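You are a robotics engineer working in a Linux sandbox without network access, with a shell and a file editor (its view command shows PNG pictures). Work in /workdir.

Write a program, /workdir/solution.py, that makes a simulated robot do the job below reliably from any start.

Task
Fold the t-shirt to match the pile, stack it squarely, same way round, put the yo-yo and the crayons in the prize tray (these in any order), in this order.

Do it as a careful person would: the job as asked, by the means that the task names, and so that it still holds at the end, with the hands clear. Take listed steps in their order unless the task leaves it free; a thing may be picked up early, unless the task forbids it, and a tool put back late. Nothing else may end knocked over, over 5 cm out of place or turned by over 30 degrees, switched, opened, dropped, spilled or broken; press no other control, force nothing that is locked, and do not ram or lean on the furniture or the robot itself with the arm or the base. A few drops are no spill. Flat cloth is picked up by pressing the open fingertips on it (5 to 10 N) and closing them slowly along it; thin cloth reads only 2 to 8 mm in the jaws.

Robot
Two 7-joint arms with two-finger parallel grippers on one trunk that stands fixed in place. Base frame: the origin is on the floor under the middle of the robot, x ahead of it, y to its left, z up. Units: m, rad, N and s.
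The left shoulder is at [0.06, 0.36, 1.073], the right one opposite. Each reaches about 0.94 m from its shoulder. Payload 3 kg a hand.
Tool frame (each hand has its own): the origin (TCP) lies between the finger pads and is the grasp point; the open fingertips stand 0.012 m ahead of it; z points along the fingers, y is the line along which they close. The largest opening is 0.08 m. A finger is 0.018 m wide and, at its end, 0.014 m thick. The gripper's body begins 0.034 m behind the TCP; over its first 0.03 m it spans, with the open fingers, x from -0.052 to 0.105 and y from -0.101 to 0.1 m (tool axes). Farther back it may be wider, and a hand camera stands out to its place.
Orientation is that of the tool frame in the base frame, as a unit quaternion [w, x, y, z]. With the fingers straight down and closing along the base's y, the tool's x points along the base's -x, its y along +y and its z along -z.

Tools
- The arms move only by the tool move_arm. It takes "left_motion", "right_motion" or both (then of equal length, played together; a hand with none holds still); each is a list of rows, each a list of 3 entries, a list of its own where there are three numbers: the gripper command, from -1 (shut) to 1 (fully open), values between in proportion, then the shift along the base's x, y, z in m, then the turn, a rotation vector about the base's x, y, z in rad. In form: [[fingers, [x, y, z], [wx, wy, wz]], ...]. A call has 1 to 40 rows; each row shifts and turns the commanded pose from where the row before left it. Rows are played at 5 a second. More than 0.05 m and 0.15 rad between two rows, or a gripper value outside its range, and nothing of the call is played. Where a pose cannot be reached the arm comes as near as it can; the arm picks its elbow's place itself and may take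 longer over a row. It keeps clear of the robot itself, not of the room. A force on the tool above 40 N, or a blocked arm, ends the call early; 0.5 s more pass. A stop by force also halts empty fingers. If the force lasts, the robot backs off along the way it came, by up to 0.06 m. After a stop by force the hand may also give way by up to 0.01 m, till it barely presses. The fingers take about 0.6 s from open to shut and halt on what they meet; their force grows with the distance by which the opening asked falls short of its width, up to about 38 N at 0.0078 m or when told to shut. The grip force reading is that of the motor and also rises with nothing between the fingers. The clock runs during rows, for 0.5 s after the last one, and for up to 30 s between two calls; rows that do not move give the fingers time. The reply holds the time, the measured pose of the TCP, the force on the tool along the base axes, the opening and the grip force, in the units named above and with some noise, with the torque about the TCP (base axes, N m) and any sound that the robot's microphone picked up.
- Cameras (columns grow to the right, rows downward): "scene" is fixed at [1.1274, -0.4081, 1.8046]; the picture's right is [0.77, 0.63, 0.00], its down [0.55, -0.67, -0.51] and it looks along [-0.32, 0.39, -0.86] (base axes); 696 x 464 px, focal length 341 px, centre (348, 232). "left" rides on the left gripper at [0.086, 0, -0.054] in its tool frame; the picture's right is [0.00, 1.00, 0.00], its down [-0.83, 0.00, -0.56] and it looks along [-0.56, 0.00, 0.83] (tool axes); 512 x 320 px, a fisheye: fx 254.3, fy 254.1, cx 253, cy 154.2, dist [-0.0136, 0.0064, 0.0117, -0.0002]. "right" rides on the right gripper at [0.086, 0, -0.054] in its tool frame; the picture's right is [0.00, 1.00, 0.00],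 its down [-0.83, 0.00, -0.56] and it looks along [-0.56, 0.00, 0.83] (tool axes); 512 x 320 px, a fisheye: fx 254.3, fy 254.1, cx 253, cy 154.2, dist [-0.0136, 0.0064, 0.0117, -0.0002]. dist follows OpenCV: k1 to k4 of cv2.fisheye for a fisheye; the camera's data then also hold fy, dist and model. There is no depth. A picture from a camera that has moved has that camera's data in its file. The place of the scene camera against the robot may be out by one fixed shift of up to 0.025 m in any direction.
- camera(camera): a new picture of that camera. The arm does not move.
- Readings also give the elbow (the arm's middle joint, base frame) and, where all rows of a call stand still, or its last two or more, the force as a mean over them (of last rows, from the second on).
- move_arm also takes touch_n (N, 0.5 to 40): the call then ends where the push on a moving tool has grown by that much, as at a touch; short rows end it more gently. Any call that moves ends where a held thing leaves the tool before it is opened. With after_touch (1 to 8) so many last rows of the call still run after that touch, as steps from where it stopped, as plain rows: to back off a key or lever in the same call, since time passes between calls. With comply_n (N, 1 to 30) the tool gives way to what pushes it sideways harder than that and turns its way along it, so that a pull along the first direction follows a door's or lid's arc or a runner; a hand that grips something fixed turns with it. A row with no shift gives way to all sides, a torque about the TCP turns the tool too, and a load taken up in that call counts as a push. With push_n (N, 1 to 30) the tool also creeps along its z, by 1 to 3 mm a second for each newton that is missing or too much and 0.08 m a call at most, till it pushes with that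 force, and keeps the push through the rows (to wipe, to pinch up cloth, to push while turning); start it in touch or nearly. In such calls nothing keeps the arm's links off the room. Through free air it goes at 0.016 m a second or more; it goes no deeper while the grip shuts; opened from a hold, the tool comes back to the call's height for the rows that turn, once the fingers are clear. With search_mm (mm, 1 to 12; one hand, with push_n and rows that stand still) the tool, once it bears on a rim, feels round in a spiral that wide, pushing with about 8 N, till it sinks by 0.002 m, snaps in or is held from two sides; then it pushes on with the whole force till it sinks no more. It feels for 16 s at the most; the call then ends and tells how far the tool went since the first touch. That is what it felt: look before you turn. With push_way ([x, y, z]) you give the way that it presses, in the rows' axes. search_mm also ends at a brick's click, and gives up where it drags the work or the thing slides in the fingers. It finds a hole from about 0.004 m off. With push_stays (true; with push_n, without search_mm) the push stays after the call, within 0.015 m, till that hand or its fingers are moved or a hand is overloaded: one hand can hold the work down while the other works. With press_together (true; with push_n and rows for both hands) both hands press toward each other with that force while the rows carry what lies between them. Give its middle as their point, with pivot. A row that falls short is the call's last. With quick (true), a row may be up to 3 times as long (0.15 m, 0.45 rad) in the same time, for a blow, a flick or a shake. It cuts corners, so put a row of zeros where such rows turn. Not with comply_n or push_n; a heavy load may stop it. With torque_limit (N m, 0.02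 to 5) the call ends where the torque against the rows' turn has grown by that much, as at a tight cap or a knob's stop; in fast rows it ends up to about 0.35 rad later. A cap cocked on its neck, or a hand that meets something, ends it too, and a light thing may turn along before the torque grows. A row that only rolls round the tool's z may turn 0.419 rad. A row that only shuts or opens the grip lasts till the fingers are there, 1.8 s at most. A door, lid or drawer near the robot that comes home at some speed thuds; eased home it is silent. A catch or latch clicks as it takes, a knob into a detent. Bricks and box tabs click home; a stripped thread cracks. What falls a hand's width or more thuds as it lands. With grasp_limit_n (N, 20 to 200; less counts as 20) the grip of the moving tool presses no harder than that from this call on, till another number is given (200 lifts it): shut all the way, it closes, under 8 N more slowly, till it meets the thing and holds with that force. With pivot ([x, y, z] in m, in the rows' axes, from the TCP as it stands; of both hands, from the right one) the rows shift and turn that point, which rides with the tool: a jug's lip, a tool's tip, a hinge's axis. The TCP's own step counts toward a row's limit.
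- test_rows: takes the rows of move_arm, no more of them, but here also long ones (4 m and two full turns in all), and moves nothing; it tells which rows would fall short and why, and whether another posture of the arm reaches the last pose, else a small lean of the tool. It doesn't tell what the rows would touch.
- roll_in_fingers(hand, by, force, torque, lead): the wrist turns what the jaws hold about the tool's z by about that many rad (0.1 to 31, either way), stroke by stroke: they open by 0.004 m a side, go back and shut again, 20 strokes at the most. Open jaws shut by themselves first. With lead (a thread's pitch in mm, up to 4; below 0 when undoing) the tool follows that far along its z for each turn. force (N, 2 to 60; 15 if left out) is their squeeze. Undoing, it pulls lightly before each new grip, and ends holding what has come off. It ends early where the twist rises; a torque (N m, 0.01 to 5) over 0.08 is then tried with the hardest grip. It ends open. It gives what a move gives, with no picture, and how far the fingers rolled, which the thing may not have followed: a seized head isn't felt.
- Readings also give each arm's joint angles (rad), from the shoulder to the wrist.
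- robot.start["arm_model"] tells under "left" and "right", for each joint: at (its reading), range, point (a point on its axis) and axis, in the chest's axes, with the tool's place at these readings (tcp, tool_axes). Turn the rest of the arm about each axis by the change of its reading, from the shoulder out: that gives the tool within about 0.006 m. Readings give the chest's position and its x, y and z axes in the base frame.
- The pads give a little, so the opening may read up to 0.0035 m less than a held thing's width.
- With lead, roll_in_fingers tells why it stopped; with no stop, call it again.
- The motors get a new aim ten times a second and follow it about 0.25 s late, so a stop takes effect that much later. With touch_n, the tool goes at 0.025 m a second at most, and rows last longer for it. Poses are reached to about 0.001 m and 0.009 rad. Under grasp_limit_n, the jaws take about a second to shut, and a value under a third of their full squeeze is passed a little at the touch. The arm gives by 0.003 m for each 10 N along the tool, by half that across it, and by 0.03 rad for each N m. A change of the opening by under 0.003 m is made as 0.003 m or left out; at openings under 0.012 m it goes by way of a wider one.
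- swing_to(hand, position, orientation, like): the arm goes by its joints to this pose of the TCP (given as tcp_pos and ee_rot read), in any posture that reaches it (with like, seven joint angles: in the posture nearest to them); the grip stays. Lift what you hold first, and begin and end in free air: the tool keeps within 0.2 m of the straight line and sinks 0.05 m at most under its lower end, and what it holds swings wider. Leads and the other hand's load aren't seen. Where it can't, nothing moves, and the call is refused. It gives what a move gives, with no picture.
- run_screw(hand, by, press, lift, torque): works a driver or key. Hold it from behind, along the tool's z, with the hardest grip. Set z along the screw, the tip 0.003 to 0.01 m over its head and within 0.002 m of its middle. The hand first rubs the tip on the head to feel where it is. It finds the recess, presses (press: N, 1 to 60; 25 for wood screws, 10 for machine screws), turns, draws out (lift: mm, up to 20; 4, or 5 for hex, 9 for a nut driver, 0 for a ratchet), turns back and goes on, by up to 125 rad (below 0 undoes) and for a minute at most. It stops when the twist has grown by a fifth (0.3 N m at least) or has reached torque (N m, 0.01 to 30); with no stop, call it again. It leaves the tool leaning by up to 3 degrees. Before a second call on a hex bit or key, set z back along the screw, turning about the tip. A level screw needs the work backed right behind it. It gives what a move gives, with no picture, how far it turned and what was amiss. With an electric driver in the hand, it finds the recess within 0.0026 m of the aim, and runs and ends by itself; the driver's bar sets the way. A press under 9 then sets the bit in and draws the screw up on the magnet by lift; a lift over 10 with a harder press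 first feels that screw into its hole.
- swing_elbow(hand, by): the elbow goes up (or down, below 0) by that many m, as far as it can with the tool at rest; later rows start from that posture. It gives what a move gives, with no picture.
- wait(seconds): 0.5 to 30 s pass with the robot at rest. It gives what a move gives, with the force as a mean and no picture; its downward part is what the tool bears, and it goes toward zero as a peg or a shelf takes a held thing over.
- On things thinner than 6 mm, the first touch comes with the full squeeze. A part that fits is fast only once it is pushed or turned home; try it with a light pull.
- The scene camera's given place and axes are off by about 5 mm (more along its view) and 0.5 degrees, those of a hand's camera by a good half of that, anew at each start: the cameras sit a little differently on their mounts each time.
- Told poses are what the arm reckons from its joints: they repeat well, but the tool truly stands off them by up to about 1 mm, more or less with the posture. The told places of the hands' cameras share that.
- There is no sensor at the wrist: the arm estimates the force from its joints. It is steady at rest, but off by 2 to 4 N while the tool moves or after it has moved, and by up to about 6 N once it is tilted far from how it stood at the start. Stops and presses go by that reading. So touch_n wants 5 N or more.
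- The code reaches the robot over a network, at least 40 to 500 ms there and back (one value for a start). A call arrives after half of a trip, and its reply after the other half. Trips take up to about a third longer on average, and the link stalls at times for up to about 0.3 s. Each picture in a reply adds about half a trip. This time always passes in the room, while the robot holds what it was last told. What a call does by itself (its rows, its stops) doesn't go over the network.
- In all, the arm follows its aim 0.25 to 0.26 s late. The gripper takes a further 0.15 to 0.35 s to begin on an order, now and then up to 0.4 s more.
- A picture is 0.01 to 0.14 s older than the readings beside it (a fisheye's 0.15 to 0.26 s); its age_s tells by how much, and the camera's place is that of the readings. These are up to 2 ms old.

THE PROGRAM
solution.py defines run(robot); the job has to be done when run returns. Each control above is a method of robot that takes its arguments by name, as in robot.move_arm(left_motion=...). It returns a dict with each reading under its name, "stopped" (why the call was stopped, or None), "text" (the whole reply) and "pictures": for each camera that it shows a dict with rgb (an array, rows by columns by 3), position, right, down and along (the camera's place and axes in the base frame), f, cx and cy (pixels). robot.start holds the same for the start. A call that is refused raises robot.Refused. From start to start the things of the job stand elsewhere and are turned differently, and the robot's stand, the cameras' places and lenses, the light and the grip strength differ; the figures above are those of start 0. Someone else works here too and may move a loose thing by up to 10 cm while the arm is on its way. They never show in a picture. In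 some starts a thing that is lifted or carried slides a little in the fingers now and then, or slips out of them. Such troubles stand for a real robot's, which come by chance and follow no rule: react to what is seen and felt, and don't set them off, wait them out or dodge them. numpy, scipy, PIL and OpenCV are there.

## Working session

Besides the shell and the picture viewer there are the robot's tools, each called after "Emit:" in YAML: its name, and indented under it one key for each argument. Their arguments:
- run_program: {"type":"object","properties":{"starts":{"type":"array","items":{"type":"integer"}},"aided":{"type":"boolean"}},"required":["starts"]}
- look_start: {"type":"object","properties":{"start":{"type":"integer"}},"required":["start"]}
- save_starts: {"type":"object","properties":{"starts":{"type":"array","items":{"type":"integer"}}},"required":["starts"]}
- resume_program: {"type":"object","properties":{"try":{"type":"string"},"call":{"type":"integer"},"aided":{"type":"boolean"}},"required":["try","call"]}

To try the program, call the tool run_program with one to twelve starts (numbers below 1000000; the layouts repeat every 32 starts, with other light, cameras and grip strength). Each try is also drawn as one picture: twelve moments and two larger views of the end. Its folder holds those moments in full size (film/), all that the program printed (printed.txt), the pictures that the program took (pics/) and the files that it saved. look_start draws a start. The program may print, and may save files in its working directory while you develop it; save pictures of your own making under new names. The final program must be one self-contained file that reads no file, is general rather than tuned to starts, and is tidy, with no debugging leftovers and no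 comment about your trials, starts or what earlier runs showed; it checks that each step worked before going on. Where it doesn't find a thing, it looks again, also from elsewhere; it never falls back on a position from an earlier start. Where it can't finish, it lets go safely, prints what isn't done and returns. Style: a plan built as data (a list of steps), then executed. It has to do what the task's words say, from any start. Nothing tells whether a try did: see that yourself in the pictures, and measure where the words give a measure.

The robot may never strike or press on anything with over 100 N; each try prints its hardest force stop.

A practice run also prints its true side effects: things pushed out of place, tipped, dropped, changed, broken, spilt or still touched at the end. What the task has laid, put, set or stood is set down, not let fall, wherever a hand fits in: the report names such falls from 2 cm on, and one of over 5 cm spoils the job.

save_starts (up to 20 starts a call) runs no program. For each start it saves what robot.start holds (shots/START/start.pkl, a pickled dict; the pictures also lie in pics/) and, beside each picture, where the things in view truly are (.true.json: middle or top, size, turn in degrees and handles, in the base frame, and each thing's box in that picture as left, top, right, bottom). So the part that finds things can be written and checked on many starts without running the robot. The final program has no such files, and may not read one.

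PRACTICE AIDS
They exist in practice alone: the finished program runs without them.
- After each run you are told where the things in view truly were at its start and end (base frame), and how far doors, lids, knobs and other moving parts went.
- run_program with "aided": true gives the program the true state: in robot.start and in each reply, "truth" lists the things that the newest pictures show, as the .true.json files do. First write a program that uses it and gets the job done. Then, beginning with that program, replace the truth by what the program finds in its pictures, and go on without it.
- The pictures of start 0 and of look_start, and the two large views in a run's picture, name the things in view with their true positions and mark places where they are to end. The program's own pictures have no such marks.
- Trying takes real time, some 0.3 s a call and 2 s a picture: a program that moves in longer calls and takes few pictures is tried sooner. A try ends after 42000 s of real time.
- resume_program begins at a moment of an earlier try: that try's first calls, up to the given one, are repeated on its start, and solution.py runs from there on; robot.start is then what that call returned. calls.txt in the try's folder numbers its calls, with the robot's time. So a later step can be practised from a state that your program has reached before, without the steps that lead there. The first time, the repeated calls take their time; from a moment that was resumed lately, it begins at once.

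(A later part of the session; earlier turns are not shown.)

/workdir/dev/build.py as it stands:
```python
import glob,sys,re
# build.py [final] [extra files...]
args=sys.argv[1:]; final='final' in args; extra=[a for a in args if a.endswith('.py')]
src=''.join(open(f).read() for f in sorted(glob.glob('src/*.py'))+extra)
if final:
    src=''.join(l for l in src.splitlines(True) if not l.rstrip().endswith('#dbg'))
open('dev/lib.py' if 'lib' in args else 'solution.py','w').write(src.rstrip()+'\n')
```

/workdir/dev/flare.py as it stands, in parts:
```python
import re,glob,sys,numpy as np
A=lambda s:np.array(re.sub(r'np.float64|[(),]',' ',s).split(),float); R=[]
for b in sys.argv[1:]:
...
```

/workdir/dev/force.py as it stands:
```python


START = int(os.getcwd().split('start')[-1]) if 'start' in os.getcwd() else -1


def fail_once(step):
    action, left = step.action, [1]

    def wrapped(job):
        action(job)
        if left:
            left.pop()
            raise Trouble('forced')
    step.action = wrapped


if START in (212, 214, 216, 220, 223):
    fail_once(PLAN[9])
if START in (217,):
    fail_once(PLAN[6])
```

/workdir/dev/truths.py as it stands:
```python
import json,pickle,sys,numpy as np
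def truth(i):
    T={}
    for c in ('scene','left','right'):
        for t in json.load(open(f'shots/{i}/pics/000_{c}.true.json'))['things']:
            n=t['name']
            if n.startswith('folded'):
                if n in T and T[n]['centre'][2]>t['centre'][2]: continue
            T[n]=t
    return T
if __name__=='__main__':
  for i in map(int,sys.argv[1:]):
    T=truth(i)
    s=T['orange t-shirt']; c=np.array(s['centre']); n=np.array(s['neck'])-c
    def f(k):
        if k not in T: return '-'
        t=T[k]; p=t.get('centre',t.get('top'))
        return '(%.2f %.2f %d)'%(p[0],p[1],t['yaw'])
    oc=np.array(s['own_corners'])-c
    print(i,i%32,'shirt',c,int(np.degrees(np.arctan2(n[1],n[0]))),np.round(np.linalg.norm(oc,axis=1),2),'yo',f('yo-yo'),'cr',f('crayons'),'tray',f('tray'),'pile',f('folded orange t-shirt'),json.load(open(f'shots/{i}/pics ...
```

```bash
cd /workdir && python3 - <<'E'
import cv2,numpy as np,sys
sys.path.insert(0,'dev')
from truths import truth
ims=[]
for s in (5,69,208,97,226,1008):
    im=cv2.imread(f'shots/{s}/pics/000_scene.png'); cv2.putText(im,str(s),(5,25),0,.9,(0,255,255),2); ims.append(cv2.resize(im,None,fx=.75,fy=.75,interpolation=cv2.INTER_AREA))
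    print(s,{k[:8]:(v.get('centre',v.get('top'))[:2],v.get('yaw')) for k,v in truth(s).items()})
cv2.imwrite('tmp/m.png',np.vstack([np.hstack(ims[:3]),np.hstack(ims[3:])]))
E
```

```text
5 {'orange t': ([0.754, -0.092], None), 'yo-yo': ([0.739, 0.052], 29.0), 'tray': ([0.923, 0.593], 32.0), 'crayons': ([0.595, -0.021], 44.0), 'pizza bo': ([0.5, 0.148], 51.0)}
69 {'orange t': ([0.642, 0.524], None), 'yo-yo': ([0.53, 0.615], 74.0), 'tray': ([0.277, 1.128], 77.0), 'crayons': ([0.48, 0.462], 89.0), 'pizza bo': ([0.293, 0.513], 96.0)}
208 {'orange t': ([0.71, 0.516], None), 'yo-yo': ([0.497, 0.579], -26.0), 'tray': ([0.416, 1.115], 118.0), 'crayons': ([0.593, 0.345], 87.0), 'pizza bo': ([0.309, 0.501], 94.0)}
97 {'orange t': ([0.198, 0.791], None), 'yo-yo': ([0.451, 0.845], 39.0), 'tray': ([0.866, 0.452], -54.0), 'crayons': ([0.392, 0.913], 100.0), 'folded o': ([0.623, 0.295], -41.0)}
226 {'orange t': ([0.504, -0.216], None), 'yo-yo': ([0.716, -0.28], 78.0), 'tray': ([0.696, -0.905], -76.0), 'crayons': ([0.696, -0.132], 54.0)}
1008 {'orange t': ([0.427, -0.283], None), 'yo-yo': ([0.639, -0.346], 154.0), 'tray': ([0.72, -0.882], -62.0), 'crayons': ([0.544, -0.112], -93.0)}
```

View /workdir/tmp/m.png

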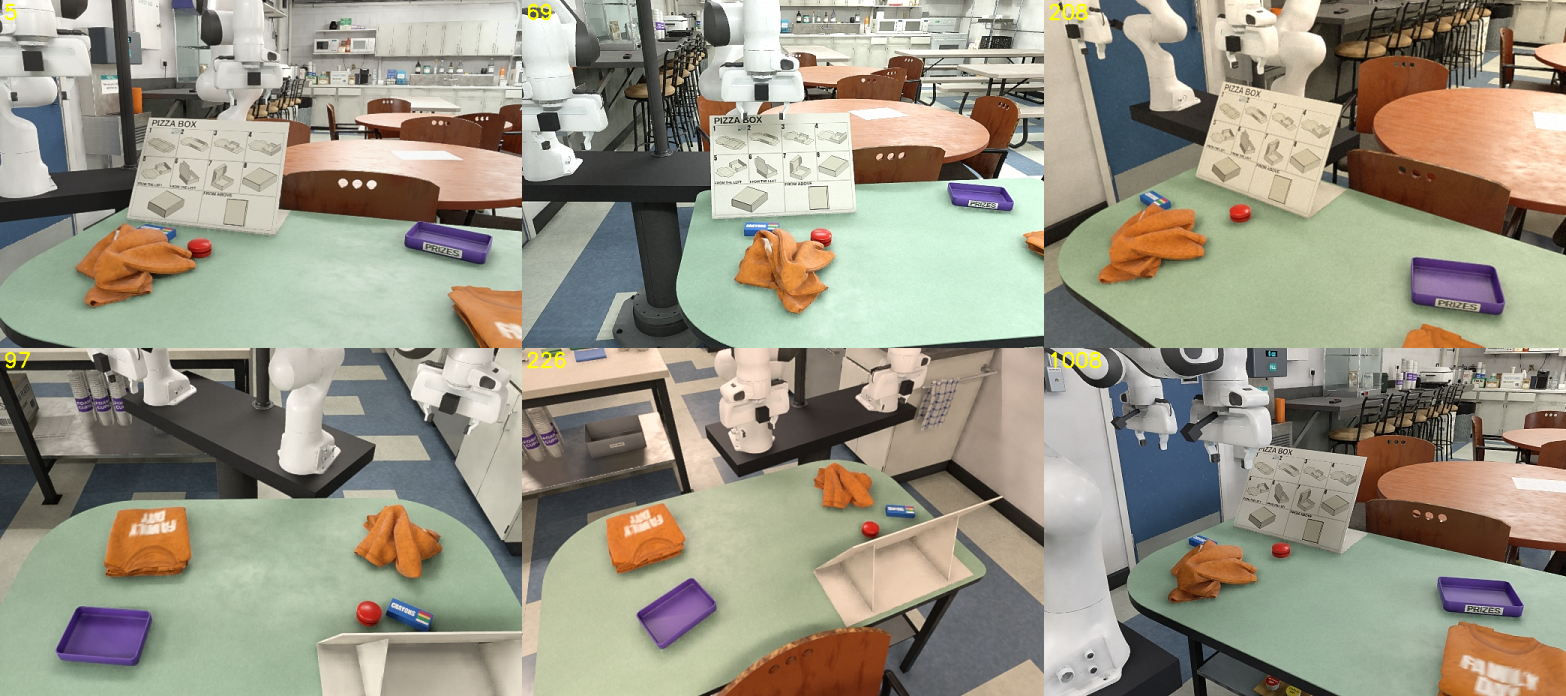

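```bash
cd /workdir && sed -i 's/if START in (212, 214, 216, 220, 223):/if START in ():/; s/if START in (217,):/if START in (248, 254):/' dev/force.py && python3 dev/wrap.py; python3 dev/build.py dev/force.py && tail -8 solution.py && python3 -c "import ast;ast.parse(open('solution.py').read())" && cp -r src old/src_036
```

```text
            raise Trouble('forced')
    step.action = wrapped


if START in ():
    fail_once(PLAN[9])
if START in (248, 254):
    fail_once(PLAN[6])
```

Emit:
run_program:
  starts: [248,254,256,259,260,262,263,264,265,266,267,268]

```text
start 248: the program ran to its end; ended at 714 s after 288 calls; force stops 0; side effects: none; picture: runs/044_start248/film.png
truly, at the start (base frame, m): orange t-shirt middle [0.435, 0.237, 0.758], its own corners (two of the hem, then the upper outer ends) [[0.461, 0.183, 0.737], [0.413, 0.207, 0.733], [0.468, 0.248, 0.732], [0.289, 0.229, 0.738]], the middle of its top edge [0.395, 0.276, 0.733], 20% lying open; yo-yo middle [0.634, 0.146, 0.747], turned -92.0 degrees; tray top [0.759, -0.458, 0.735], turned -100.0 degrees; crayons middle [0.572, 0.358, 0.741], turned -52.0 degrees; folded orange t-shirt middle [0.478, -0.444, 0.762], turned -90.0 degrees; folded orange t-shirt middle [0.476, -0.455, 0.742], turned -93.0 degrees; pizza box leaflet middle [0.83, 0.209, 0.864], turned -87.0 degrees
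truly, at the end (base frame, m): orange t-shirt middle [0.469, -0.448, 0.789], its own corners (two of the hem, then the upper outer ends) [[0.569, -0.448, 0.78], [0.563, -0.478, 0.792], [0.507, -0.474, 0.795], [0.523, -0.47, 0.796]], the middle of its top edge [0.604, -0.452, 0.779], 29% lying open; yo-yo middle [0.753, -0.497, 0.751], turned -59.0 degrees; tray top [0.759, -0.458, 0.735], turned -100.0 degrees; crayons middle [0.768, -0.425, 0.745], turned 12.0 degrees
Trouble: forced
Trouble: a move ended early (out of reach)
Trouble: a move ended early (out of reach)
Trouble: the sides are not folded evenly
All done.

start 254: the program ran to its end; ended at 649 s after 229 calls; force stops 0; side effects: none; picture: runs/044_start254/film.png
truly, at the start (base frame, m): orange t-shirt middle [0.459, 0.268, 0.763], its own corners (two of the hem, then the upper outer ends) [[0.477, 0.211, 0.742], [0.433, 0.242, 0.738], [0.493, 0.275, 0.737], [0.313, 0.28, 0.743]], the middle of its top edge [0.424, 0.312, 0.738], 21% lying open; yo-yo middle [0.606, 0.137, 0.752], turned 4.0 degrees; tray top [0.678, -0.474, 0.74], turned -112.0 degrees; crayons middle [0.625, 0.374, 0.746], turned -97.0 degrees; pizza box leaflet middle [0.836, 0.195, 0.869], turned -93.0 degrees; folded orange t-shirt middle [0.395, -0.459, 0.767], turned -97.0 degrees; prize tray middle [0.678, -0.474, 0.751], turned -112.0 degrees
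truly, at the end (base frame, m): orange t-shirt middle [0.391, -0.46, 0.79], its own corners (two of the hem, then the upper outer ends) [[0.518, -0.354, 0.758], [0.5, -0.537, 0.797], [0.437, -0.44, 0.783], [0.419, -0.44, 0.782]], the middle of its top edge [0.504, -0.463, 0.784], 29% lying open; yo-yo middle [0.69, -0.446, 0.756], turned 5.0 degrees; tray top [0.679, -0.474, 0.74], turned -112.0 degrees; crayons middle [0.667, -0.505, 0.75], turned -180.0 degrees
Trouble: forced
Trouble: a move ended early (stopped in row 5 (left hand): the held thing left the tool; the commanded pose is now the measured one)
Trouble: the crayons is not between the fingers
Trouble: a move ended early (stopped in row 14 (left hand): the held thing left the tool; the commanded pose is now the measured one)
All done.

start 256: the program ran to its end; ended at 709 s after 254 calls; force stops 0; side effects: none; picture: runs/044_start256/film.png
truly, at the start (base frame, m): orange t-shirt middle [0.716, 0.252, 0.769], its own corners (two of the hem, then the upper outer ends) [[0.733, 0.195, 0.748], [0.689, 0.227, 0.744], [0.75, 0.258, 0.744], [0.571, 0.268, 0.749]], the middle of its top edge [0.683, 0.297, 0.744], 21% lying open; yo-yo middle [0.946, 0.224, 0.758], turned -23.0 degrees; tray top [0.964, -0.324, 0.746], turned -122.0 degrees; crayons middle [0.945, 0.382, 0.752], turned 99.0 degrees; folded orange t-shirt middle [0.7, -0.387, 0.774], turned -98.0 degrees; folded orange t-shirt middle [0.696, -0.402, 0.753], turned -100.0 degrees; prize tray middle [0.964, -0.324, 0.757], turned -122.0 degrees
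truly, at the end (base frame, m): orange t-shirt middle [0.695, -0.4, 0.797], its own corners (two of the hem, then the upper outer ends) [[0.821, -0.337, 0.793], [0.787, -0.444, 0.794], [0.724, -0.427, 0.801], [0.752, -0.397, 0.796]], the middle of its top edge [0.809, -0.408, 0.794], 29% lying open; yo-yo middle [0.937, -0.274, 0.762], turned 154.0 degrees; tray top [0.94, -0.312, 0.746], turned -127.0 degrees; crayons middle [0.914, -0.334, 0.756], turned -175.0 degrees
Trouble: a move ended early (stopped in row 5 (right hand): the held thing left the tool; the commanded pose is now the measured one)
Trouble: a move ended early (stopped in row 5 (left hand): the held thing left the tool; the commanded pose is now the measured one)
Trouble: the yo-yo is not between the fingers
All done.

start 259: the program ran to its end; ended at 534 s after 198 calls; force stops 0; side effects: none; picture: runs/044_start259/film.png
truly, at the start (base frame, m): orange t-shirt middle [0.458, 0.085, 0.774], its own corners (two of the hem, then the upper outer ends) [[0.479, 0.029, 0.754], [0.433, 0.058, 0.75], [0.492, 0.094, 0.75], [0.312, 0.09, 0.755]], the middle of its top edge [0.421, 0.127, 0.75], 21% lying open; yo-yo middle [0.663, 0.078, 0.764], turned 154.0 degrees; tray top [0.867, -0.55, 0.752], turned -68.0 degrees; crayons middle [0.577, 0.272, 0.758], turned -11.0 degrees
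truly, at the end (base frame, m): orange t-shirt middle [0.5, -0.626, 0.802], its own corners (two of the hem, then the upper outer ends) [[0.632, -0.568, 0.797], [0.614, -0.695, 0.803], [0.519, -0.626, 0.801], [0.551, -0.622, 0.796]], the middle of its top edge [0.608, -0.632, 0.801], 29% lying open; yo-yo middle [0.845, -0.51, 0.768], turned -124.0 degrees; tray top [0.865, -0.553, 0.752], turned -68.0 degrees; crayons middle [0.861, -0.582, 0.762], turned 144.0 degrees
Trouble: a move ended early (stopped in row 19 (right hand): the held thing left the tool; the commanded pose is now the measured one)
All done.

start 260: the program ran to its end; ended at 455 s after 174 calls; force stops 0; side effects: none; picture: runs/044_start260/film.png
truly, at the start (base frame, m): orange t-shirt middle [0.577, 0.404, 0.772], its own corners (two of the hem, then the upper outer ends) [[0.604, 0.351, 0.751], [0.556, 0.374, 0.747], [0.61, 0.416, 0.747], [0.432, 0.392, 0.752]], the middle of its top edge [0.536, 0.441, 0.747], 21% lying open; yo-yo middle [0.718, 0.26, 0.761], turned -100.0 degrees; tray top [0.75, -0.294, 0.749], turned -103.0 degrees; crayons middle [0.742, 0.472, 0.755], turned -88.0 degrees
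truly, at the end (base frame, m): orange t-shirt middle [0.49, -0.331, 0.801], its own corners (two of the hem, then the upper outer ends) [[0.582, -0.292, 0.812], [0.599, -0.374, 0.794], [0.534, -0.357, 0.793], [0.555, -0.313, 0.812]], the middle of its top edge [0.6, -0.32, 0.793], 27% lying open; yo-yo middle [0.759, -0.251, 0.765], turned -49.0 degrees; tray top [0.75, -0.294, 0.749], turned -103.0 degrees; crayons middle [0.743, -0.326, 0.759], turned 8.0 degrees
All done.

start 262: the program ran to its end; ended at 455 s after 190 calls; force stops 0; side effects: none; picture: runs/044_start262/film.png
truly, at the start (base frame, m): orange t-shirt middle [0.6, 0.386, 0.763], its own corners (two of the hem, then the upper outer ends) [[0.632, 0.336, 0.742], [0.581, 0.354, 0.738], [0.631, 0.402, 0.737], [0.456, 0.36, 0.743]], the middle of its top edge [0.555, 0.419, 0.738], 20% lying open; yo-yo middle [0.758, 0.202, 0.752], turned -92.0 degrees; tray top [0.84, -0.338, 0.74], turned -116.0 degrees; crayons middle [0.786, 0.388, 0.746], turned -63.0 degrees
truly, at the end (base frame, m): orange t-shirt middle [0.467, -0.347, 0.791], its own corners (two of the hem, then the upper outer ends) [[0.606, -0.308, 0.787], [0.58, -0.41, 0.793], [0.492, -0.355, 0.791], [0.526, -0.328, 0.785]], the middle of its top edge [0.577, -0.373, 0.793], 29% lying open; yo-yo middle [0.851, -0.304, 0.756], turned -106.0 degrees; tray top [0.84, -0.338, 0.74], turned -116.0 degrees; crayons middle [0.827, -0.371, 0.75], turned -48.0 degrees
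All done.

start 263: the program ran to its end; ended at 472 s after 176 calls; force stops 0; side effects: none; picture: runs/044_start263/film.png
truly, at the start (base frame, m): orange t-shirt middle [0.461, 0.417, 0.775], its own corners (two of the hem, then the upper outer ends) [[0.481, 0.361, 0.754], [0.436, 0.39, 0.75], [0.495, 0.425, 0.749], [0.315, 0.424, 0.755]], the middle of its top edge [0.425, 0.459, 0.75], 21% lying open; yo-yo middle [0.683, 0.305, 0.764], turned -89.0 degrees; tray top [0.726, -0.35, 0.752], turned -123.0 degrees; crayons middle [0.715, 0.49, 0.758], turned 95.0 degrees; folded orange t-shirt middle [0.455, -0.279, 0.779], turned -77.0 degrees; folded orange t-shirt middle [0.458, -0.281, 0.758], turned -79.0 degrees
truly, at the end (base frame, m): orange t-shirt middle [0.445, -0.272, 0.801], its own corners (two of the hem, then the upper outer ends) [[0.559, -0.186, 0.799], [0.575, -0.32, 0.82], [0.476, -0.275, 0.794], [0.495, -0.24, 0.796]], the middle of its top edge [0.554, -0.249, 0.805], 28% lying open; yo-yo middle [0.706, -0.37, 0.768], turned -86.0 degrees; tray top [0.727, -0.35, 0.752], turned -123.0 degrees; crayons middle [0.74, -0.319, 0.762], turned 142.0 degrees
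All done.

start 264: the program ran to its end; ended at 498 s after 192 calls; force stops 0; side effects: none; picture: runs/044_start264/film.png
truly, at the start (base frame, m): orange t-shirt middle [0.5, -0.196, 0.769], its own corners (two of the hem, then the upper outer ends) [[0.535, -0.245, 0.748], [0.484, -0.229, 0.744], [0.531, -0.179, 0.744], [0.358, -0.23, 0.75]], the middle of its top edge [0.454, -0.166, 0.744], 20% lying open; yo-yo middle [0.715, -0.259, 0.759], turned 98.0 degrees; tray top [0.756, -0.786, 0.747], turned -65.0 degrees; crayons middle [0.671, -0.15, 0.753], turned -95.0 degrees; pizza box leaflet middle [0.868, -0.187, 0.875], turned -88.0 degrees
truly, at the end (base frame, m): orange t-shirt middle [0.499, -0.907, 0.797], its own corners (two of the hem, then the upper outer ends) [[0.606, -0.828, 0.799], [0.652, -0.945, 0.794], [0.513, -0.902, 0.793], [0.54, -0.842, 0.796]], the middle of its top edge [0.611, -0.885, 0.805], 29% lying open; yo-yo middle [0.735, -0.738, 0.763], turned -176.0 degrees; tray top [0.756, -0.786, 0.747], turned -65.0 degrees; crayons middle [0.762, -0.814, 0.757], turned -31.0 degrees
All done.

start 265: the program ran to its end; ended at 505 s after 194 calls; force stops 0; side effects: none; picture: runs/044_start265/film.png
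truly, at the start (base frame, m): orange t-shirt middle [0.544, 0.111, 0.775], its own corners (two of the hem, then the upper outer ends) [[0.55, 0.051, 0.754], [0.512, 0.09, 0.75], [0.578, 0.111, 0.749], [0.403, 0.151, 0.755]], the middle of its top edge [0.518, 0.16, 0.75], 20% lying open; yo-yo middle [0.692, 0.023, 0.764], turned 102.0 degrees; tray top [0.799, -0.555, 0.752], turned -67.0 degrees; crayons middle [0.775, 0.174, 0.758], turned 21.0 degrees; folded orange t-shirt middle [0.514, -0.492, 0.779], turned -80.0 degrees; folded orange t-shirt middle [0.516, -0.494, 0.758], turned -83.0 degrees
truly, at the end (base frame, m): orange t-shirt middle [0.508, -0.505, 0.802], its own corners (two of the hem, then the upper outer ends) [[0.617, -0.396, 0.804], [0.641, -0.539, 0.796], [0.546, -0.489, 0.815], [0.541, -0.483, 0.794]], the middle of its top edge [0.623, -0.495, 0.792], 29% lying open; yo-yo middle [0.785, -0.523, 0.768], turned 131.0 degrees; tray top [0.8, -0.556, 0.752], turned -67.0 degrees; crayons middle [0.818, -0.589, 0.762], turned 47.0 degrees
Trouble: a move ended early (stopped in row 14 (right hand): the held thing left the tool; the commanded pose is now the measured one)
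All done.

start 266: the program ran to its end; ended at 490 s after 184 calls; force stops 0; side effects: none; picture: runs/044_start266/film.png
truly, at the start (base frame, m): orange t-shirt middle [0.653, 0.472, 0.765], its own corners (two of the hem, then the upper outer ends) [[0.672, 0.416, 0.744], [0.627, 0.445, 0.74], [0.687, 0.48, 0.739], [0.507, 0.48, 0.745]], the middle of its top edge [0.617, 0.515, 0.74], 21% lying open; yo-yo middle [0.895, 0.355, 0.754], turned -78.0 degrees; tray top [0.905, -0.291, 0.742], turned -101.0 degrees; crayons middle [0.885, 0.492, 0.748], turned -109.0 degrees; folded orange t-shirt middle [0.668, -0.272, 0.769], turned -88.0 degrees; folded orange t-shirt middle [0.666, -0.28, 0.749], turned -91.0 degrees
truly, at the end (base frame, m): orange t-shirt middle [0.66, -0.271, 0.793], its own corners (two of the hem, then the upper outer ends) [[0.78, -0.225, 0.787], [0.788, -0.307, 0.79], [0.689, -0.284, 0.785], [0.718, -0.257, 0.795]], the middle of its top edge [0.772, -0.267, 0.797], 29% lying open; yo-yo middle [0.879, -0.321, 0.758], turned 13.0 degrees; tray top [0.904, -0.293, 0.742], turned -101.0 degrees; crayons middle [0.908, -0.256, 0.752], turned -10.0 degrees
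All done.

start 267: the program ran to its end; ended at 454 s after 185 calls; force stops 0; side effects: none; picture: runs/044_start267/film.png
truly, at the start (base frame, m): orange t-shirt middle [0.426, 0.192, 0.775], its own corners (two of the hem, then the upper outer ends) [[0.446, 0.136, 0.755], [0.401, 0.165, 0.751], [0.46, 0.2, 0.75], [0.28, 0.2, 0.756]], the middle of its top edge [0.39, 0.235, 0.751], 20% lying open; yo-yo middle [0.624, 0.113, 0.765], turned -153.0 degrees; tray top [0.828, -0.422, 0.753], turned -90.0 degrees; crayons middle [0.608, 0.373, 0.759], turned -72.0 degrees; pizza box leaflet middle [0.8, 0.22, 0.882], turned -83.0 degrees
truly, at the end (base frame, m): orange t-shirt middle [0.476, -0.451, 0.803], its own corners (two of the hem, then the upper outer ends) [[0.606, -0.399, 0.8], [0.611, -0.501, 0.803], [0.508, -0.444, 0.798], [0.526, -0.434, 0.796]], the middle of its top edge [0.589, -0.463, 0.805], 28% lying open; yo-yo middle [0.828, -0.454, 0.769], turned -114.0 degrees; tray top [0.828, -0.422, 0.753], turned -90.0 degrees; crayons middle [0.832, -0.388, 0.763], turned -157.0 degrees
Trouble: a move ended early (stopped in row 4 (right hand): the held thing left the tool; the commanded pose is now the measured one)
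All done.

start 268: the program ran to its end; ended at 477 s after 188 calls; force stops 0; side effects: none; picture: runs/044_start268/film.png
truly, at the start (base frame, m): orange t-shirt middle [0.463, 0.214, 0.776], its own corners (two of the hem, then the upper outer ends) [[0.486, 0.159, 0.756], [0.439, 0.185, 0.752], [0.496, 0.224, 0.751], [0.316, 0.212, 0.757]], the middle of its top edge [0.424, 0.254, 0.752], 20% lying open; yo-yo middle [0.651, 0.079, 0.766], turned 123.0 degrees; tray top [0.687, -0.455, 0.754], turned -132.0 degrees; crayons middle [0.661, 0.288, 0.76], turned -90.0 degrees; pizza box leaflet middle [0.836, 0.125, 0.883], turned -96.0 degrees; folded orange t-shirt middle [0.377, -0.462, 0.781], turned -103.0 degrees
truly, at the end (base frame, m): orange t-shirt middle [0.372, -0.478, 0.803], its own corners (two of the hem, then the upper outer ends) [[0.516, -0.397, 0.758], [0.489, -0.556, 0.806], [0.405, -0.471, 0.796], [0.427, -0.438, 0.796]], the middle of its top edge [0.466, -0.528, 0.799], 31% lying open; yo-yo middle [0.663, -0.488, 0.77], turned 113.0 degrees; tray top [0.687, -0.455, 0.754], turned -132.0 degrees; crayons middle [0.711, -0.43, 0.764], turned -41.0 degrees
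All done.
```

```bash
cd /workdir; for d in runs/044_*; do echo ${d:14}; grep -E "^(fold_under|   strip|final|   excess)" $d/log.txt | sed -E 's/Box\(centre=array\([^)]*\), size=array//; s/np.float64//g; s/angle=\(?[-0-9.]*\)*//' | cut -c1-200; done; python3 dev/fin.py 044
```

```text
248
fold_under 1 True 0.01953892049142386 [-0.04   0.104 -0.446  0.084]
   excess -0.0013969027618181418
fold_under -1 False 0.0 [-0.037 -0.096 -0.453 -0.096]
   strip ([0.486, 0.203]),  widths [(0.202), (0.198), (0.193), (0.194), (0.196)] print [ 0.238 -0.004] 0.093 0.102
fold_under -1 True 0.0036660732836013565 [-0.037 -0.104 -0.456 -0.093]
   excess 0.009499917717497627
fold_under 1 False 0.01 [-0.043  0.091 -0.46   0.085]
   strip ([0.495, 0.223]),  widths [(0.205), (0.208), (0.21), (0.213), (0.22)] print [0.243 0.002] 0.097 0.111
   strip ([0.464, 0.229]),  widths [(0.205), (0.211), (0.215), (0.218), (0.226)] print [0.227 0.003] 0.091 0.115
   strip ([0.439, 0.238]),  widths [(0.206), (0.21), (0.215), (0.222), (0.224)] print [0.214 0.003] 0.09 0.119
fold_under 1 True 0.03 [-0.039  0.104 -0.456  0.078]
   excess -0.007536108598742874
fold_under -1 False 0.01 [-0.045 -0.099 -0.468 -0.069]
   strip ([0.5  , 0.223]),  widths [(0.182), (0.191), (0.202), (0.213), (0.222)] print [0.245 0.004] 0.085 0.111
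final [0.232 0.21 ] [-0.129 -0.112] [0.121 0.112] size [0.251 0.225] out/edge/mid/turn [0.007 0.013 0.006 0.01 ] widths [0.203 0.215 0.225]
final [0.006 0.   ] -0.024387777883473266 size [0.249 0.223]
254
fold_under 1 True 0.011957972543059692 [-0.038  0.102 -0.437  0.087]
   excess -0.015063981087591632
fold_under -1 False 0.0020820289554494276 [-0.042 -0.102 -0.451 -0.1  ]
   strip ([0.48 , 0.213]),  widths [(0.208), (0.202), (0.195), (0.202), (0.213)] print [0.235 0.01 ] 0.095 0.106
fold_under -1 True 0.0035906112039228444 [-0.038 -0.102 -0.454 -0.092]
   strip ([0.484, 0.206]),  widths [(0.198), (0.201), (0.197), (0.194), (0.196)] print [0.237 0.004] 0.095 0.103
final [0.23  0.208] [-0.122 -0.106] [0.112 0.117] size [0.234 0.223] out/edge/mid/turn [0.009 0.013 0.01  0.001] widths [0.201 0.21  0.222]
final [ 0.01  -0.005] -0.05434028062185714 size [0.233 0.221]
256
fold_under 1 True 0.0 [-0.043  0.103 -0.438  0.095]
   excess -0.009128537481722515
fold_under -1 False 0.01 [-0.05  -0.092 -0.454 -0.093]
   strip ([0.487, 0.225]),  widths [(0.208), (0.207), (0.205), (0.214), (0.223)] print [ 0.239 -0.006] 0.093 0.113
final [0.241 0.209] [-0.122 -0.121] [0.118 0.114] size [0.235 0.232] out/edge/mid/turn [0.002 0.017 0.002 0.05 ] widths [0.214 0.231 0.231]
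final [ 0.01  -0.007] 0.010760413850502887 size [0.236 0.234]
259
fold_under 1 True 0.009985351235932305 [-0.037  0.103 -0.451  0.089]
   excess 0.0008723486319718171
fold_under -1 False 0.0040763656861793895 [-0.037 -0.094 -0.454 -0.092]
   strip ([0.493, 0.211]),  widths [(0.207), (0.206), (0.206), (0.205), (0.205)] print [ 0.241 -0.   ] 0.099 0.106
final [0.232 0.207] [-0.118 -0.114] [0.121 0.121] size [0.241 0.234] out/edge/mid/turn [0.007 0.017 0.002 0.018] widths [0.207 0.223 0.234]
final [ 0.003 -0.002] 0.03493302344309156 size [0.24  0.234]
260
fold_under 1 True 0.0064186858789544166 [-0.037  0.103 -0.452  0.092]
   excess -0.0034183036883052714
fold_under -1 False 0.0 [-0.037 -0.097 -0.459 -0.097]
   strip ([0.493, 0.212]),  widths [(0.209), (0.202), (0.2), (0.2), (0.207)] print [0.242 0.001] 0.097 0.103
final [0.232 0.21 ] [-0.122 -0.099] [0.119 0.12 ] size [0.238 0.218] out/edge/mid/turn [0.003 0.015 0.002 0.031] widths [0.2   0.215 0.217]
262
fold_under 1 True 0.010362745693470482 [-0.038  0.105 -0.447  0.091]
   excess -0.0074503851985219804
fold_under -1 False 0.0 [-0.044 -0.1   -0.458 -0.1  ]
   strip ([0.488, 0.22 ]),  widths [(0.218), (0.212), (0.201), (0.207), (0.219)] print [0.239 0.002] 0.099 0.11
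final [0.234 0.212] [-0.119 -0.108] [0.129 0.118] size [0.247 0.226] out/edge/mid/turn [0.005 0.012 0.003 0.055] widths [0.212 0.221 0.225]
final [0.003 0.004] 0.006086562309454369 size [0.248 0.227]
263
fold_under 1 True 0.009863297999019804 [-0.037  0.102 -0.448  0.088]
   excess -0.01159244679629591
fold_under -1 False 0.0 [-0.039 -0.1   -0.463 -0.1  ]
   strip ([0.499, 0.213]),  widths [(0.213), (0.206), (0.199), (0.202), (0.206)] print [0.244 0.006] 0.098 0.107
final [0.229 0.207] [-0.12  -0.105] [0.118 0.113] size [0.237 0.218] out/edge/mid/turn [ 0.006  0.009  0.003 -0.039] widths [0.196 0.209 0.218]
264
fold_under 1 True 0.02637973004716493 [-0.036  0.101 -0.444  0.077]
   excess -0.0005827564246084632
fold_under -1 False 0.01 [-0.043 -0.093 -0.447 -0.087]
   strip ([0.486, 0.219]),  widths [(0.215), (0.207), (0.204), (0.204), (0.207)] print [0.238 0.001] 0.1 0.108
final [0.229 0.21 ] [-0.114 -0.116] [0.125 0.105] size [0.242 0.219] out/edge/mid/turn [ 0.004  0.011  0.001 -0.034] widths [0.204 0.213 0.218]
final [0.009 0.002] -0.029358439896429833 size [0.244 0.22 ]
265
fold_under -1 True 0.00018151469864119418 [-0.038 -0.1   -0.445 -0.092]
   excess -0.003183864997346908
fold_under 1 False 0.01 [-0.042  0.094 -0.456  0.088]
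   strip ([0.481, 0.202]),  widths [(0.196), (0.194), (0.193), (0.194), (0.201)] print [ 0.236 -0.   ] 0.094 0.099
final [0.226 0.203] [-0.116 -0.12 ] [0.115 0.105] size [0.233 0.225] out/edge/mid/turn [ 0.009  0.018  0.005 -0.024] widths [0.196 0.208 0.224]
final [-0.    -0.006] 0.014294714334168623 size [0.235 0.226]
266
fold_under 1 True 0.014763528318779612 [-0.037  0.102 -0.444  0.085]
   excess -0.002817271671153823
fold_under -1 False 0.003940002504483259 [-0.042 -0.096 -0.447 -0.093]
   strip ([0.481, 0.208]),  widths [(0.2), (0.199), (0.199), (0.196), (0.206)] print [0.235 0.001] 0.094 0.102
final [0.231 0.208] [-0.117 -0.107] [0.127 0.113] size [0.243 0.221] out/edge/mid/turn [0.004 0.012 0.002 0.035] widths [0.199 0.214 0.218]
final [-0.003 -0.001] 0.01791289389266422 size [0.243 0.219]
267
fold_under 1 True 0.015405567998460795 [-0.039  0.102 -0.451  0.085]
   excess -0.0016587934144655508
fold_under -1 False 0.0 [-0.041 -0.095 -0.45  -0.095]
   strip ([0.484, 0.204]),  widths [(0.201), (0.196), (0.193), (0.195), (0.198)] print [ 0.237 -0.005] 0.093 0.102
final [0.23  0.221] [-0.116 -0.107] [0.127 0.11 ] size [0.242 0.216] out/edge/mid/turn [0.005 0.012 0.009 0.036] widths [0.202 0.21  0.216]
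final [0.004 0.013] -0.008121827640348536 size [0.241 0.215]
268
fold_under 1 True 0.01767006160157697 [-0.04   0.102 -0.444  0.084]
   excess 0.003591811996560737
fold_under -1 False 0.0009425215647813623 [-0.037 -0.092 -0.446 -0.092]
   strip ([0.483, 0.223]),  widths [(0.221), (0.205), (0.196), (0.199), (0.204)] print [ 0.237 -0.01 ] 0.095 0.111
final [0.23  0.207] [-0.124 -0.123] [0.117 0.117] size [0.241 0.24 ] out/edge/mid/turn [0.006 0.019 0.017 0.016] widths [0.206 0.229 0.239]
final [ 0.012 -0.012] -0.044974866235209465 size [0.24  0.234]
```

View /workdir/tmp/m.png

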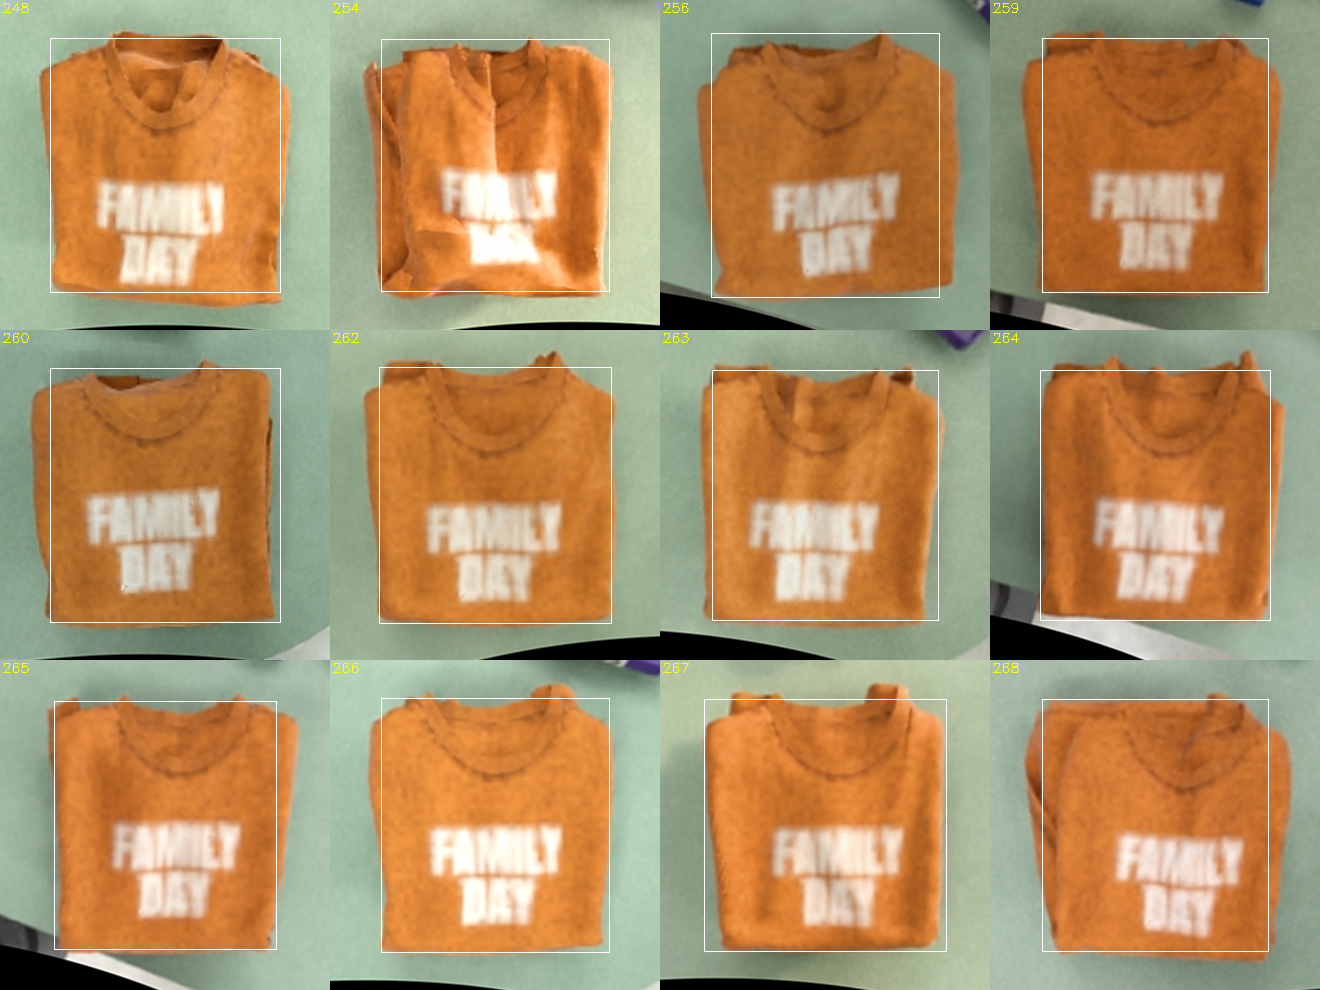

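```bash
cd /workdir && for s in 254 268 266; do echo == $s; grep -E "^(berth|pile|   strip)" runs/044_start$s/log.txt | tail -3 | cut -c1-150; sed -n '/STEP fold the shirt in half/,/STEP see that it lies/p' runs/044_start$s/log.txt | sed -E 's/ F\[[^]]*\]//g; s/ q\[[^]]*\]//g; s/ r=[0-9]+//' | cut -c1-200; grep -B3 "STEP fold the shirt in half" runs/044_start$s/log.txt | grep "path cost"; done; ls runs/044_start268 | tr '\n' ' '; cat dev/hang.py
```

```text
== 254
   strip Box(centre=array([0.555, 0.001]), size=array([0.484, 0.206]), angle=np.float64(-0.9437147232090124)) widths [np.float64(0.198), np.float64(0.
berth Box(centre=array([ 0.433, -0.341]), size=array([0.231, 0.207]), angle=np.float64(-0.12265161768748989)) [-0.  0.] [np.float64(0.27), np.float64(
pile Box(centre=array([ 0.423, -0.336]), size=array([0.23 , 0.208]), angle=np.float64(-0.07196820003386506))
STEP fold the shirt in half onto the pile
131 travel     t=389.4 l [ 0.608  0.033  0.802 -1.77  -0.081 -0.391] w59.2 r [ 0.511 -0.036  0.801  0.629  0.323  0.238] w59.2  
132 pinch      t=391.7 l [ 0.609  0.033  0.755 -1.77  -0.081 -0.391] w59.2 r [ 0.512 -0.037  0.755  0.631  0.326  0.24 ] w59.2  
133 pinch      t=395.8 l [ 0.608  0.032  0.755 -1.773 -0.074 -0.393] w5.6 r [ 0.513 -0.037  0.755  0.631  0.332  0.236] w5.9  
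134 lift_and_l t=401.9 l [ 0.58  -0.284  1.017 -0.905  0.23  -0.495] w5.3 r [ 0.57  -0.412  1.017  1.5    0.031  0.564] w5.6  
136 lift_and_l t=406.7 l [ 0.338 -0.266  0.806 -0.9    0.252 -0.321] w5.3 r [ 0.329 -0.394  0.811  1.495 -0.224  0.431] w5.6  
137 let_go     t=409.6 l [ 0.337 -0.271  0.809 -0.902  0.256 -0.336] w25.2 r [ 0.33  -0.394  0.812  1.499 -0.22   0.441] w25.5  
138 let_go     t=411.2 l [ 0.32  -0.26   0.853 -0.904  0.248 -0.306] w25.2 r [ 0.309 -0.394  0.861  1.494 -0.341  0.446] w25.5  
STEP see that it lies neatly
   path cost [(np.float64(2.18), 1.08, 0.57)]
== 268
   strip Box(centre=array([0.496, 0.073]), size=array([0.483, 0.223]), angle=np.float64(-2.0068102448489045)) widths [np.float64(0.221), np.float64(0.
berth Box(centre=array([ 0.436, -0.307]), size=array([0.23 , 0.208]), angle=np.float64(-0.24286178244565093)) [0. 0.] [np.float64(0.31), np.float64(0.
pile Box(centre=array([ 0.433, -0.306]), size=array([0.23 , 0.207]), angle=np.float64(-0.19705754222515992))
STEP fold the shirt in half onto the pile
113 travel     t=304.9 l [ 0.544  0.043  0.816 -3.576 -0.359  0.168] w59.0 r [ 0.437  0.091  0.816 -0.44   0.363 -0.174] w59.2  
114 pinch      t=307.0 l [ 0.545  0.042  0.769 -3.576 -0.362  0.171] w59.0 r [ 0.436  0.093  0.769 -0.434  0.364 -0.165] w59.4  
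115 pinch      t=310.4 l [ 0.545  0.042  0.769 -3.578 -0.356  0.17 ] w5.6 r [ 0.436  0.093  0.769 -0.436  0.364 -0.161] w6.2  
116 lift_and_l t=317.4 l [ 0.596 -0.273  1.031 -1.772 -0.116 -0.577] w5.4 r [ 0.572 -0.401  1.033  1.368  0.12   0.572] w5.8  
118 lift_and_l t=321.7 l [ 0.357 -0.226  0.819 -1.768 -0.078 -0.4  ] w5.4 r [ 0.333 -0.351  0.834  1.382 -0.305  0.388] w5.6  
119 let_go     t=322.8 l [ 0.357 -0.225  0.818 -1.768 -0.081 -0.4  ] w25.4 r [ 0.333 -0.352  0.834  1.381 -0.304  0.388] w25.6  
120 let_go     t=324.9 l [ 0.339 -0.222  0.868 -1.768 -0.081 -0.4  ] w25.4 r [ 0.313 -0.347  0.884  1.378 -0.404  0.382] w25.6  
STEP see that it lies neatly
   path cost [(np.float64(1.58), 0.46, 0.81)]
== 266
   strip Box(centre=array([0.622, 0.164]), size=array([0.481, 0.208]), angle=np.float64(-1.7426904446860627)) widths [np.float64(0.2), np.float64(0.19
berth Box(centre=array([ 0.647, -0.214]), size=array([0.23 , 0.207]), angle=np.float64(0.15000915527456024)) [0. 0.] [np.float64(0.35), np.float64(0.4
pile Box(centre=array([ 0.655, -0.205]), size=array([0.231, 0.208]), angle=np.float64(0.11913674439129007))
STEP fold the shirt in half onto the pile
 99 travel     t=272.9 l [ 0.682  0.145  0.803 -3.313 -0.399  0.067] w61.8 r [ 0.561  0.165  0.803 -0.17   0.398 -0.074] w58.8  
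100 pinch      t=275.4 l [ 0.684  0.145  0.758 -3.311 -0.388  0.065] w59.6 r [ 0.564  0.167  0.757 -0.172  0.397 -0.064] w58.8  
101 pinch      t=279.1 l [ 0.684  0.145  0.758 -3.313 -0.384  0.065] w5.9 r [ 0.564  0.167  0.757 -0.172  0.399 -0.063] w5.9  
102 lift_and_l t=286.6 l [ 0.8   -0.121  1.021 -1.449  0.306 -0.743] w5.9 r [ 0.815 -0.252  1.02   1.686 -0.065  0.573] w5.9  
104 lift_and_l t=290.7 l [ 0.558 -0.149  0.808 -1.452  0.051 -0.398] w5.9 r [ 0.574 -0.28   0.808  1.686 -0.045  0.407] w5.9  
105 let_go     t=292.0 l [ 0.557 -0.149  0.807 -1.452  0.049 -0.396] w25.9 r [ 0.574 -0.281  0.806  1.688 -0.047  0.405] w25.9  
106 let_go     t=293.4 l [ 0.537 -0.151  0.857 -1.452  0.049 -0.396] w25.9 r [ 0.553 -0.283  0.856  1.685 -0.047  0.404] w25.9  
STEP see that it lies neatly
   path cost [(np.float64(1.16), 0.46, 0.42)]
calls.txt film film.png log.txt o005.png o006.png o008.png o010.png o012.png o014.png o016.png o018.png o019.png o021.png o022.png o023.png o024.png o025.png o027.png o028.png o030.png o031.png o032.png o034.png o035.png o037.png o038.png o040.png o041.png o042.png o043.png o045.png o046.png o047.png o048.png o049.png p001_left.pkl p001_left.png p002_right.pkl p002_right.png p003_left.pkl p003_left.png p004_right.pkl p004_right.png p005_right.pkl p005_right.png p006_left.pkl p006_left.png p007_left.pkl p007_left.png p008_left.pkl p008_left.png p009_right.pkl p009_right.png p010_left.pkl p010_left.png p012_left.pkl p012_left.png p014_right.pkl p014_right.png p016_left.pkl p016_left.png p018_left.pkl p018_left.png p019_left.pkl p019_left.png p021_left.pkl p021_left.png p022_left.pkl p022_left.png p023_right.pkl p023_right.png p024_left.pkl p024_left.png p025_left.pkl p025_left.png p027_right.pkl p027_right.png p028_right.pkl p028_right.png p030_right.pkl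 p030_right.png p031_right.pkl p031_right.png p032_right.pkl p032_right.png p034_right.pkl p034_right.png p035_left.pkl p035_left.png p036_left.pkl p036_left.png p037_right.pkl p037_right.png p038_right.pkl p038_right.png p039_right.pkl p039_right.png p040_right.pkl p040_right.png p041_right.pkl p041_right.png p042_right.pkl p042_right.png p043_right.pkl p043_right.png p044_right.pkl p044_right.png p045_right.pkl p045_right.png p046_right.pkl p046_right.png p047_right.pkl p047_right.png p048_right.pkl p048_right.png p049_right.pkl p049_right.png pics printed.txt s011.png s013.png s015.png s017.png s020.png s026.png s029.png s033.png solution.py """strip just before stacking, the hanging snapshot, and the final close-up"""
import sys,re,glob,pickle
sys.path.insert(0,'/workdir/dev')
from lib import *
rows=[]
for s in sys.argv[2:]:
    d='/workdir/runs/%s_start%s'%(sys.argv[1],s); t=open(d+'/log.txt').read(); i=t.index('STEP fold the shirt in half'); a=re.findall(r'p(\d\d\d)_',t[:i])[-1]; n=int(a)+1
    L=[l for l in t[i:].split('\n') if ' lift_and_l' in l or ' pinch ' in l]; k=[j for j,l in enumerate(L) if 'lift' in l][0]; o=[]
    for l in L[k-1:k+2]:
        P=[np.array(x.split(),float) for x in re.findall(r' [lr] \[([^\]]*)\]',l)]; u=unit((P[1]-P[0])[:2]); F=[np.array(x.split(','),float) for x in re.findall(r'F\[([^\]]*)\]',l)]
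        o.append('d%.3f in %.2f %.2f fw %.2f %.2f F%.0f %.0f|'%(length((P[1]-P[0])[:2]),P[0][4:]@u,-P[1][4:]@u,P[0][4:]@turned(u,1.57),P[1][4:]@turned(u,1.57),F[0][:2]@u,-F[1][:2]@u))
    print(s,*o)
    im=cv2.imread(d+'/s%03d.png'%n); f=np.float32(im)+4; m=np.uint8((np.log(f[...,2]/f[...,0])>1.1)&(np.log(f[...,1]**2/f[...,0]/f[...,2])>0)); m[330:]=0; c=np.median(np.argwhere(cv2.erode(m,np.ones((5,5)))),0)
    rows.append(np.vstack([cv2.imread(d+'/o%s.png'%a)[40:200],cv2.resize(cv2.getRectSubPix(im,(150,150),(c[1],c[0]-15)),(300,300),interpolation=2)])); cv2.putText(rows[-1],s,(2,14),0,.5,(0,255,255))
cv2.imwrite('/workdir/tmp/m.png',np.hstack(rows[:5]))
```

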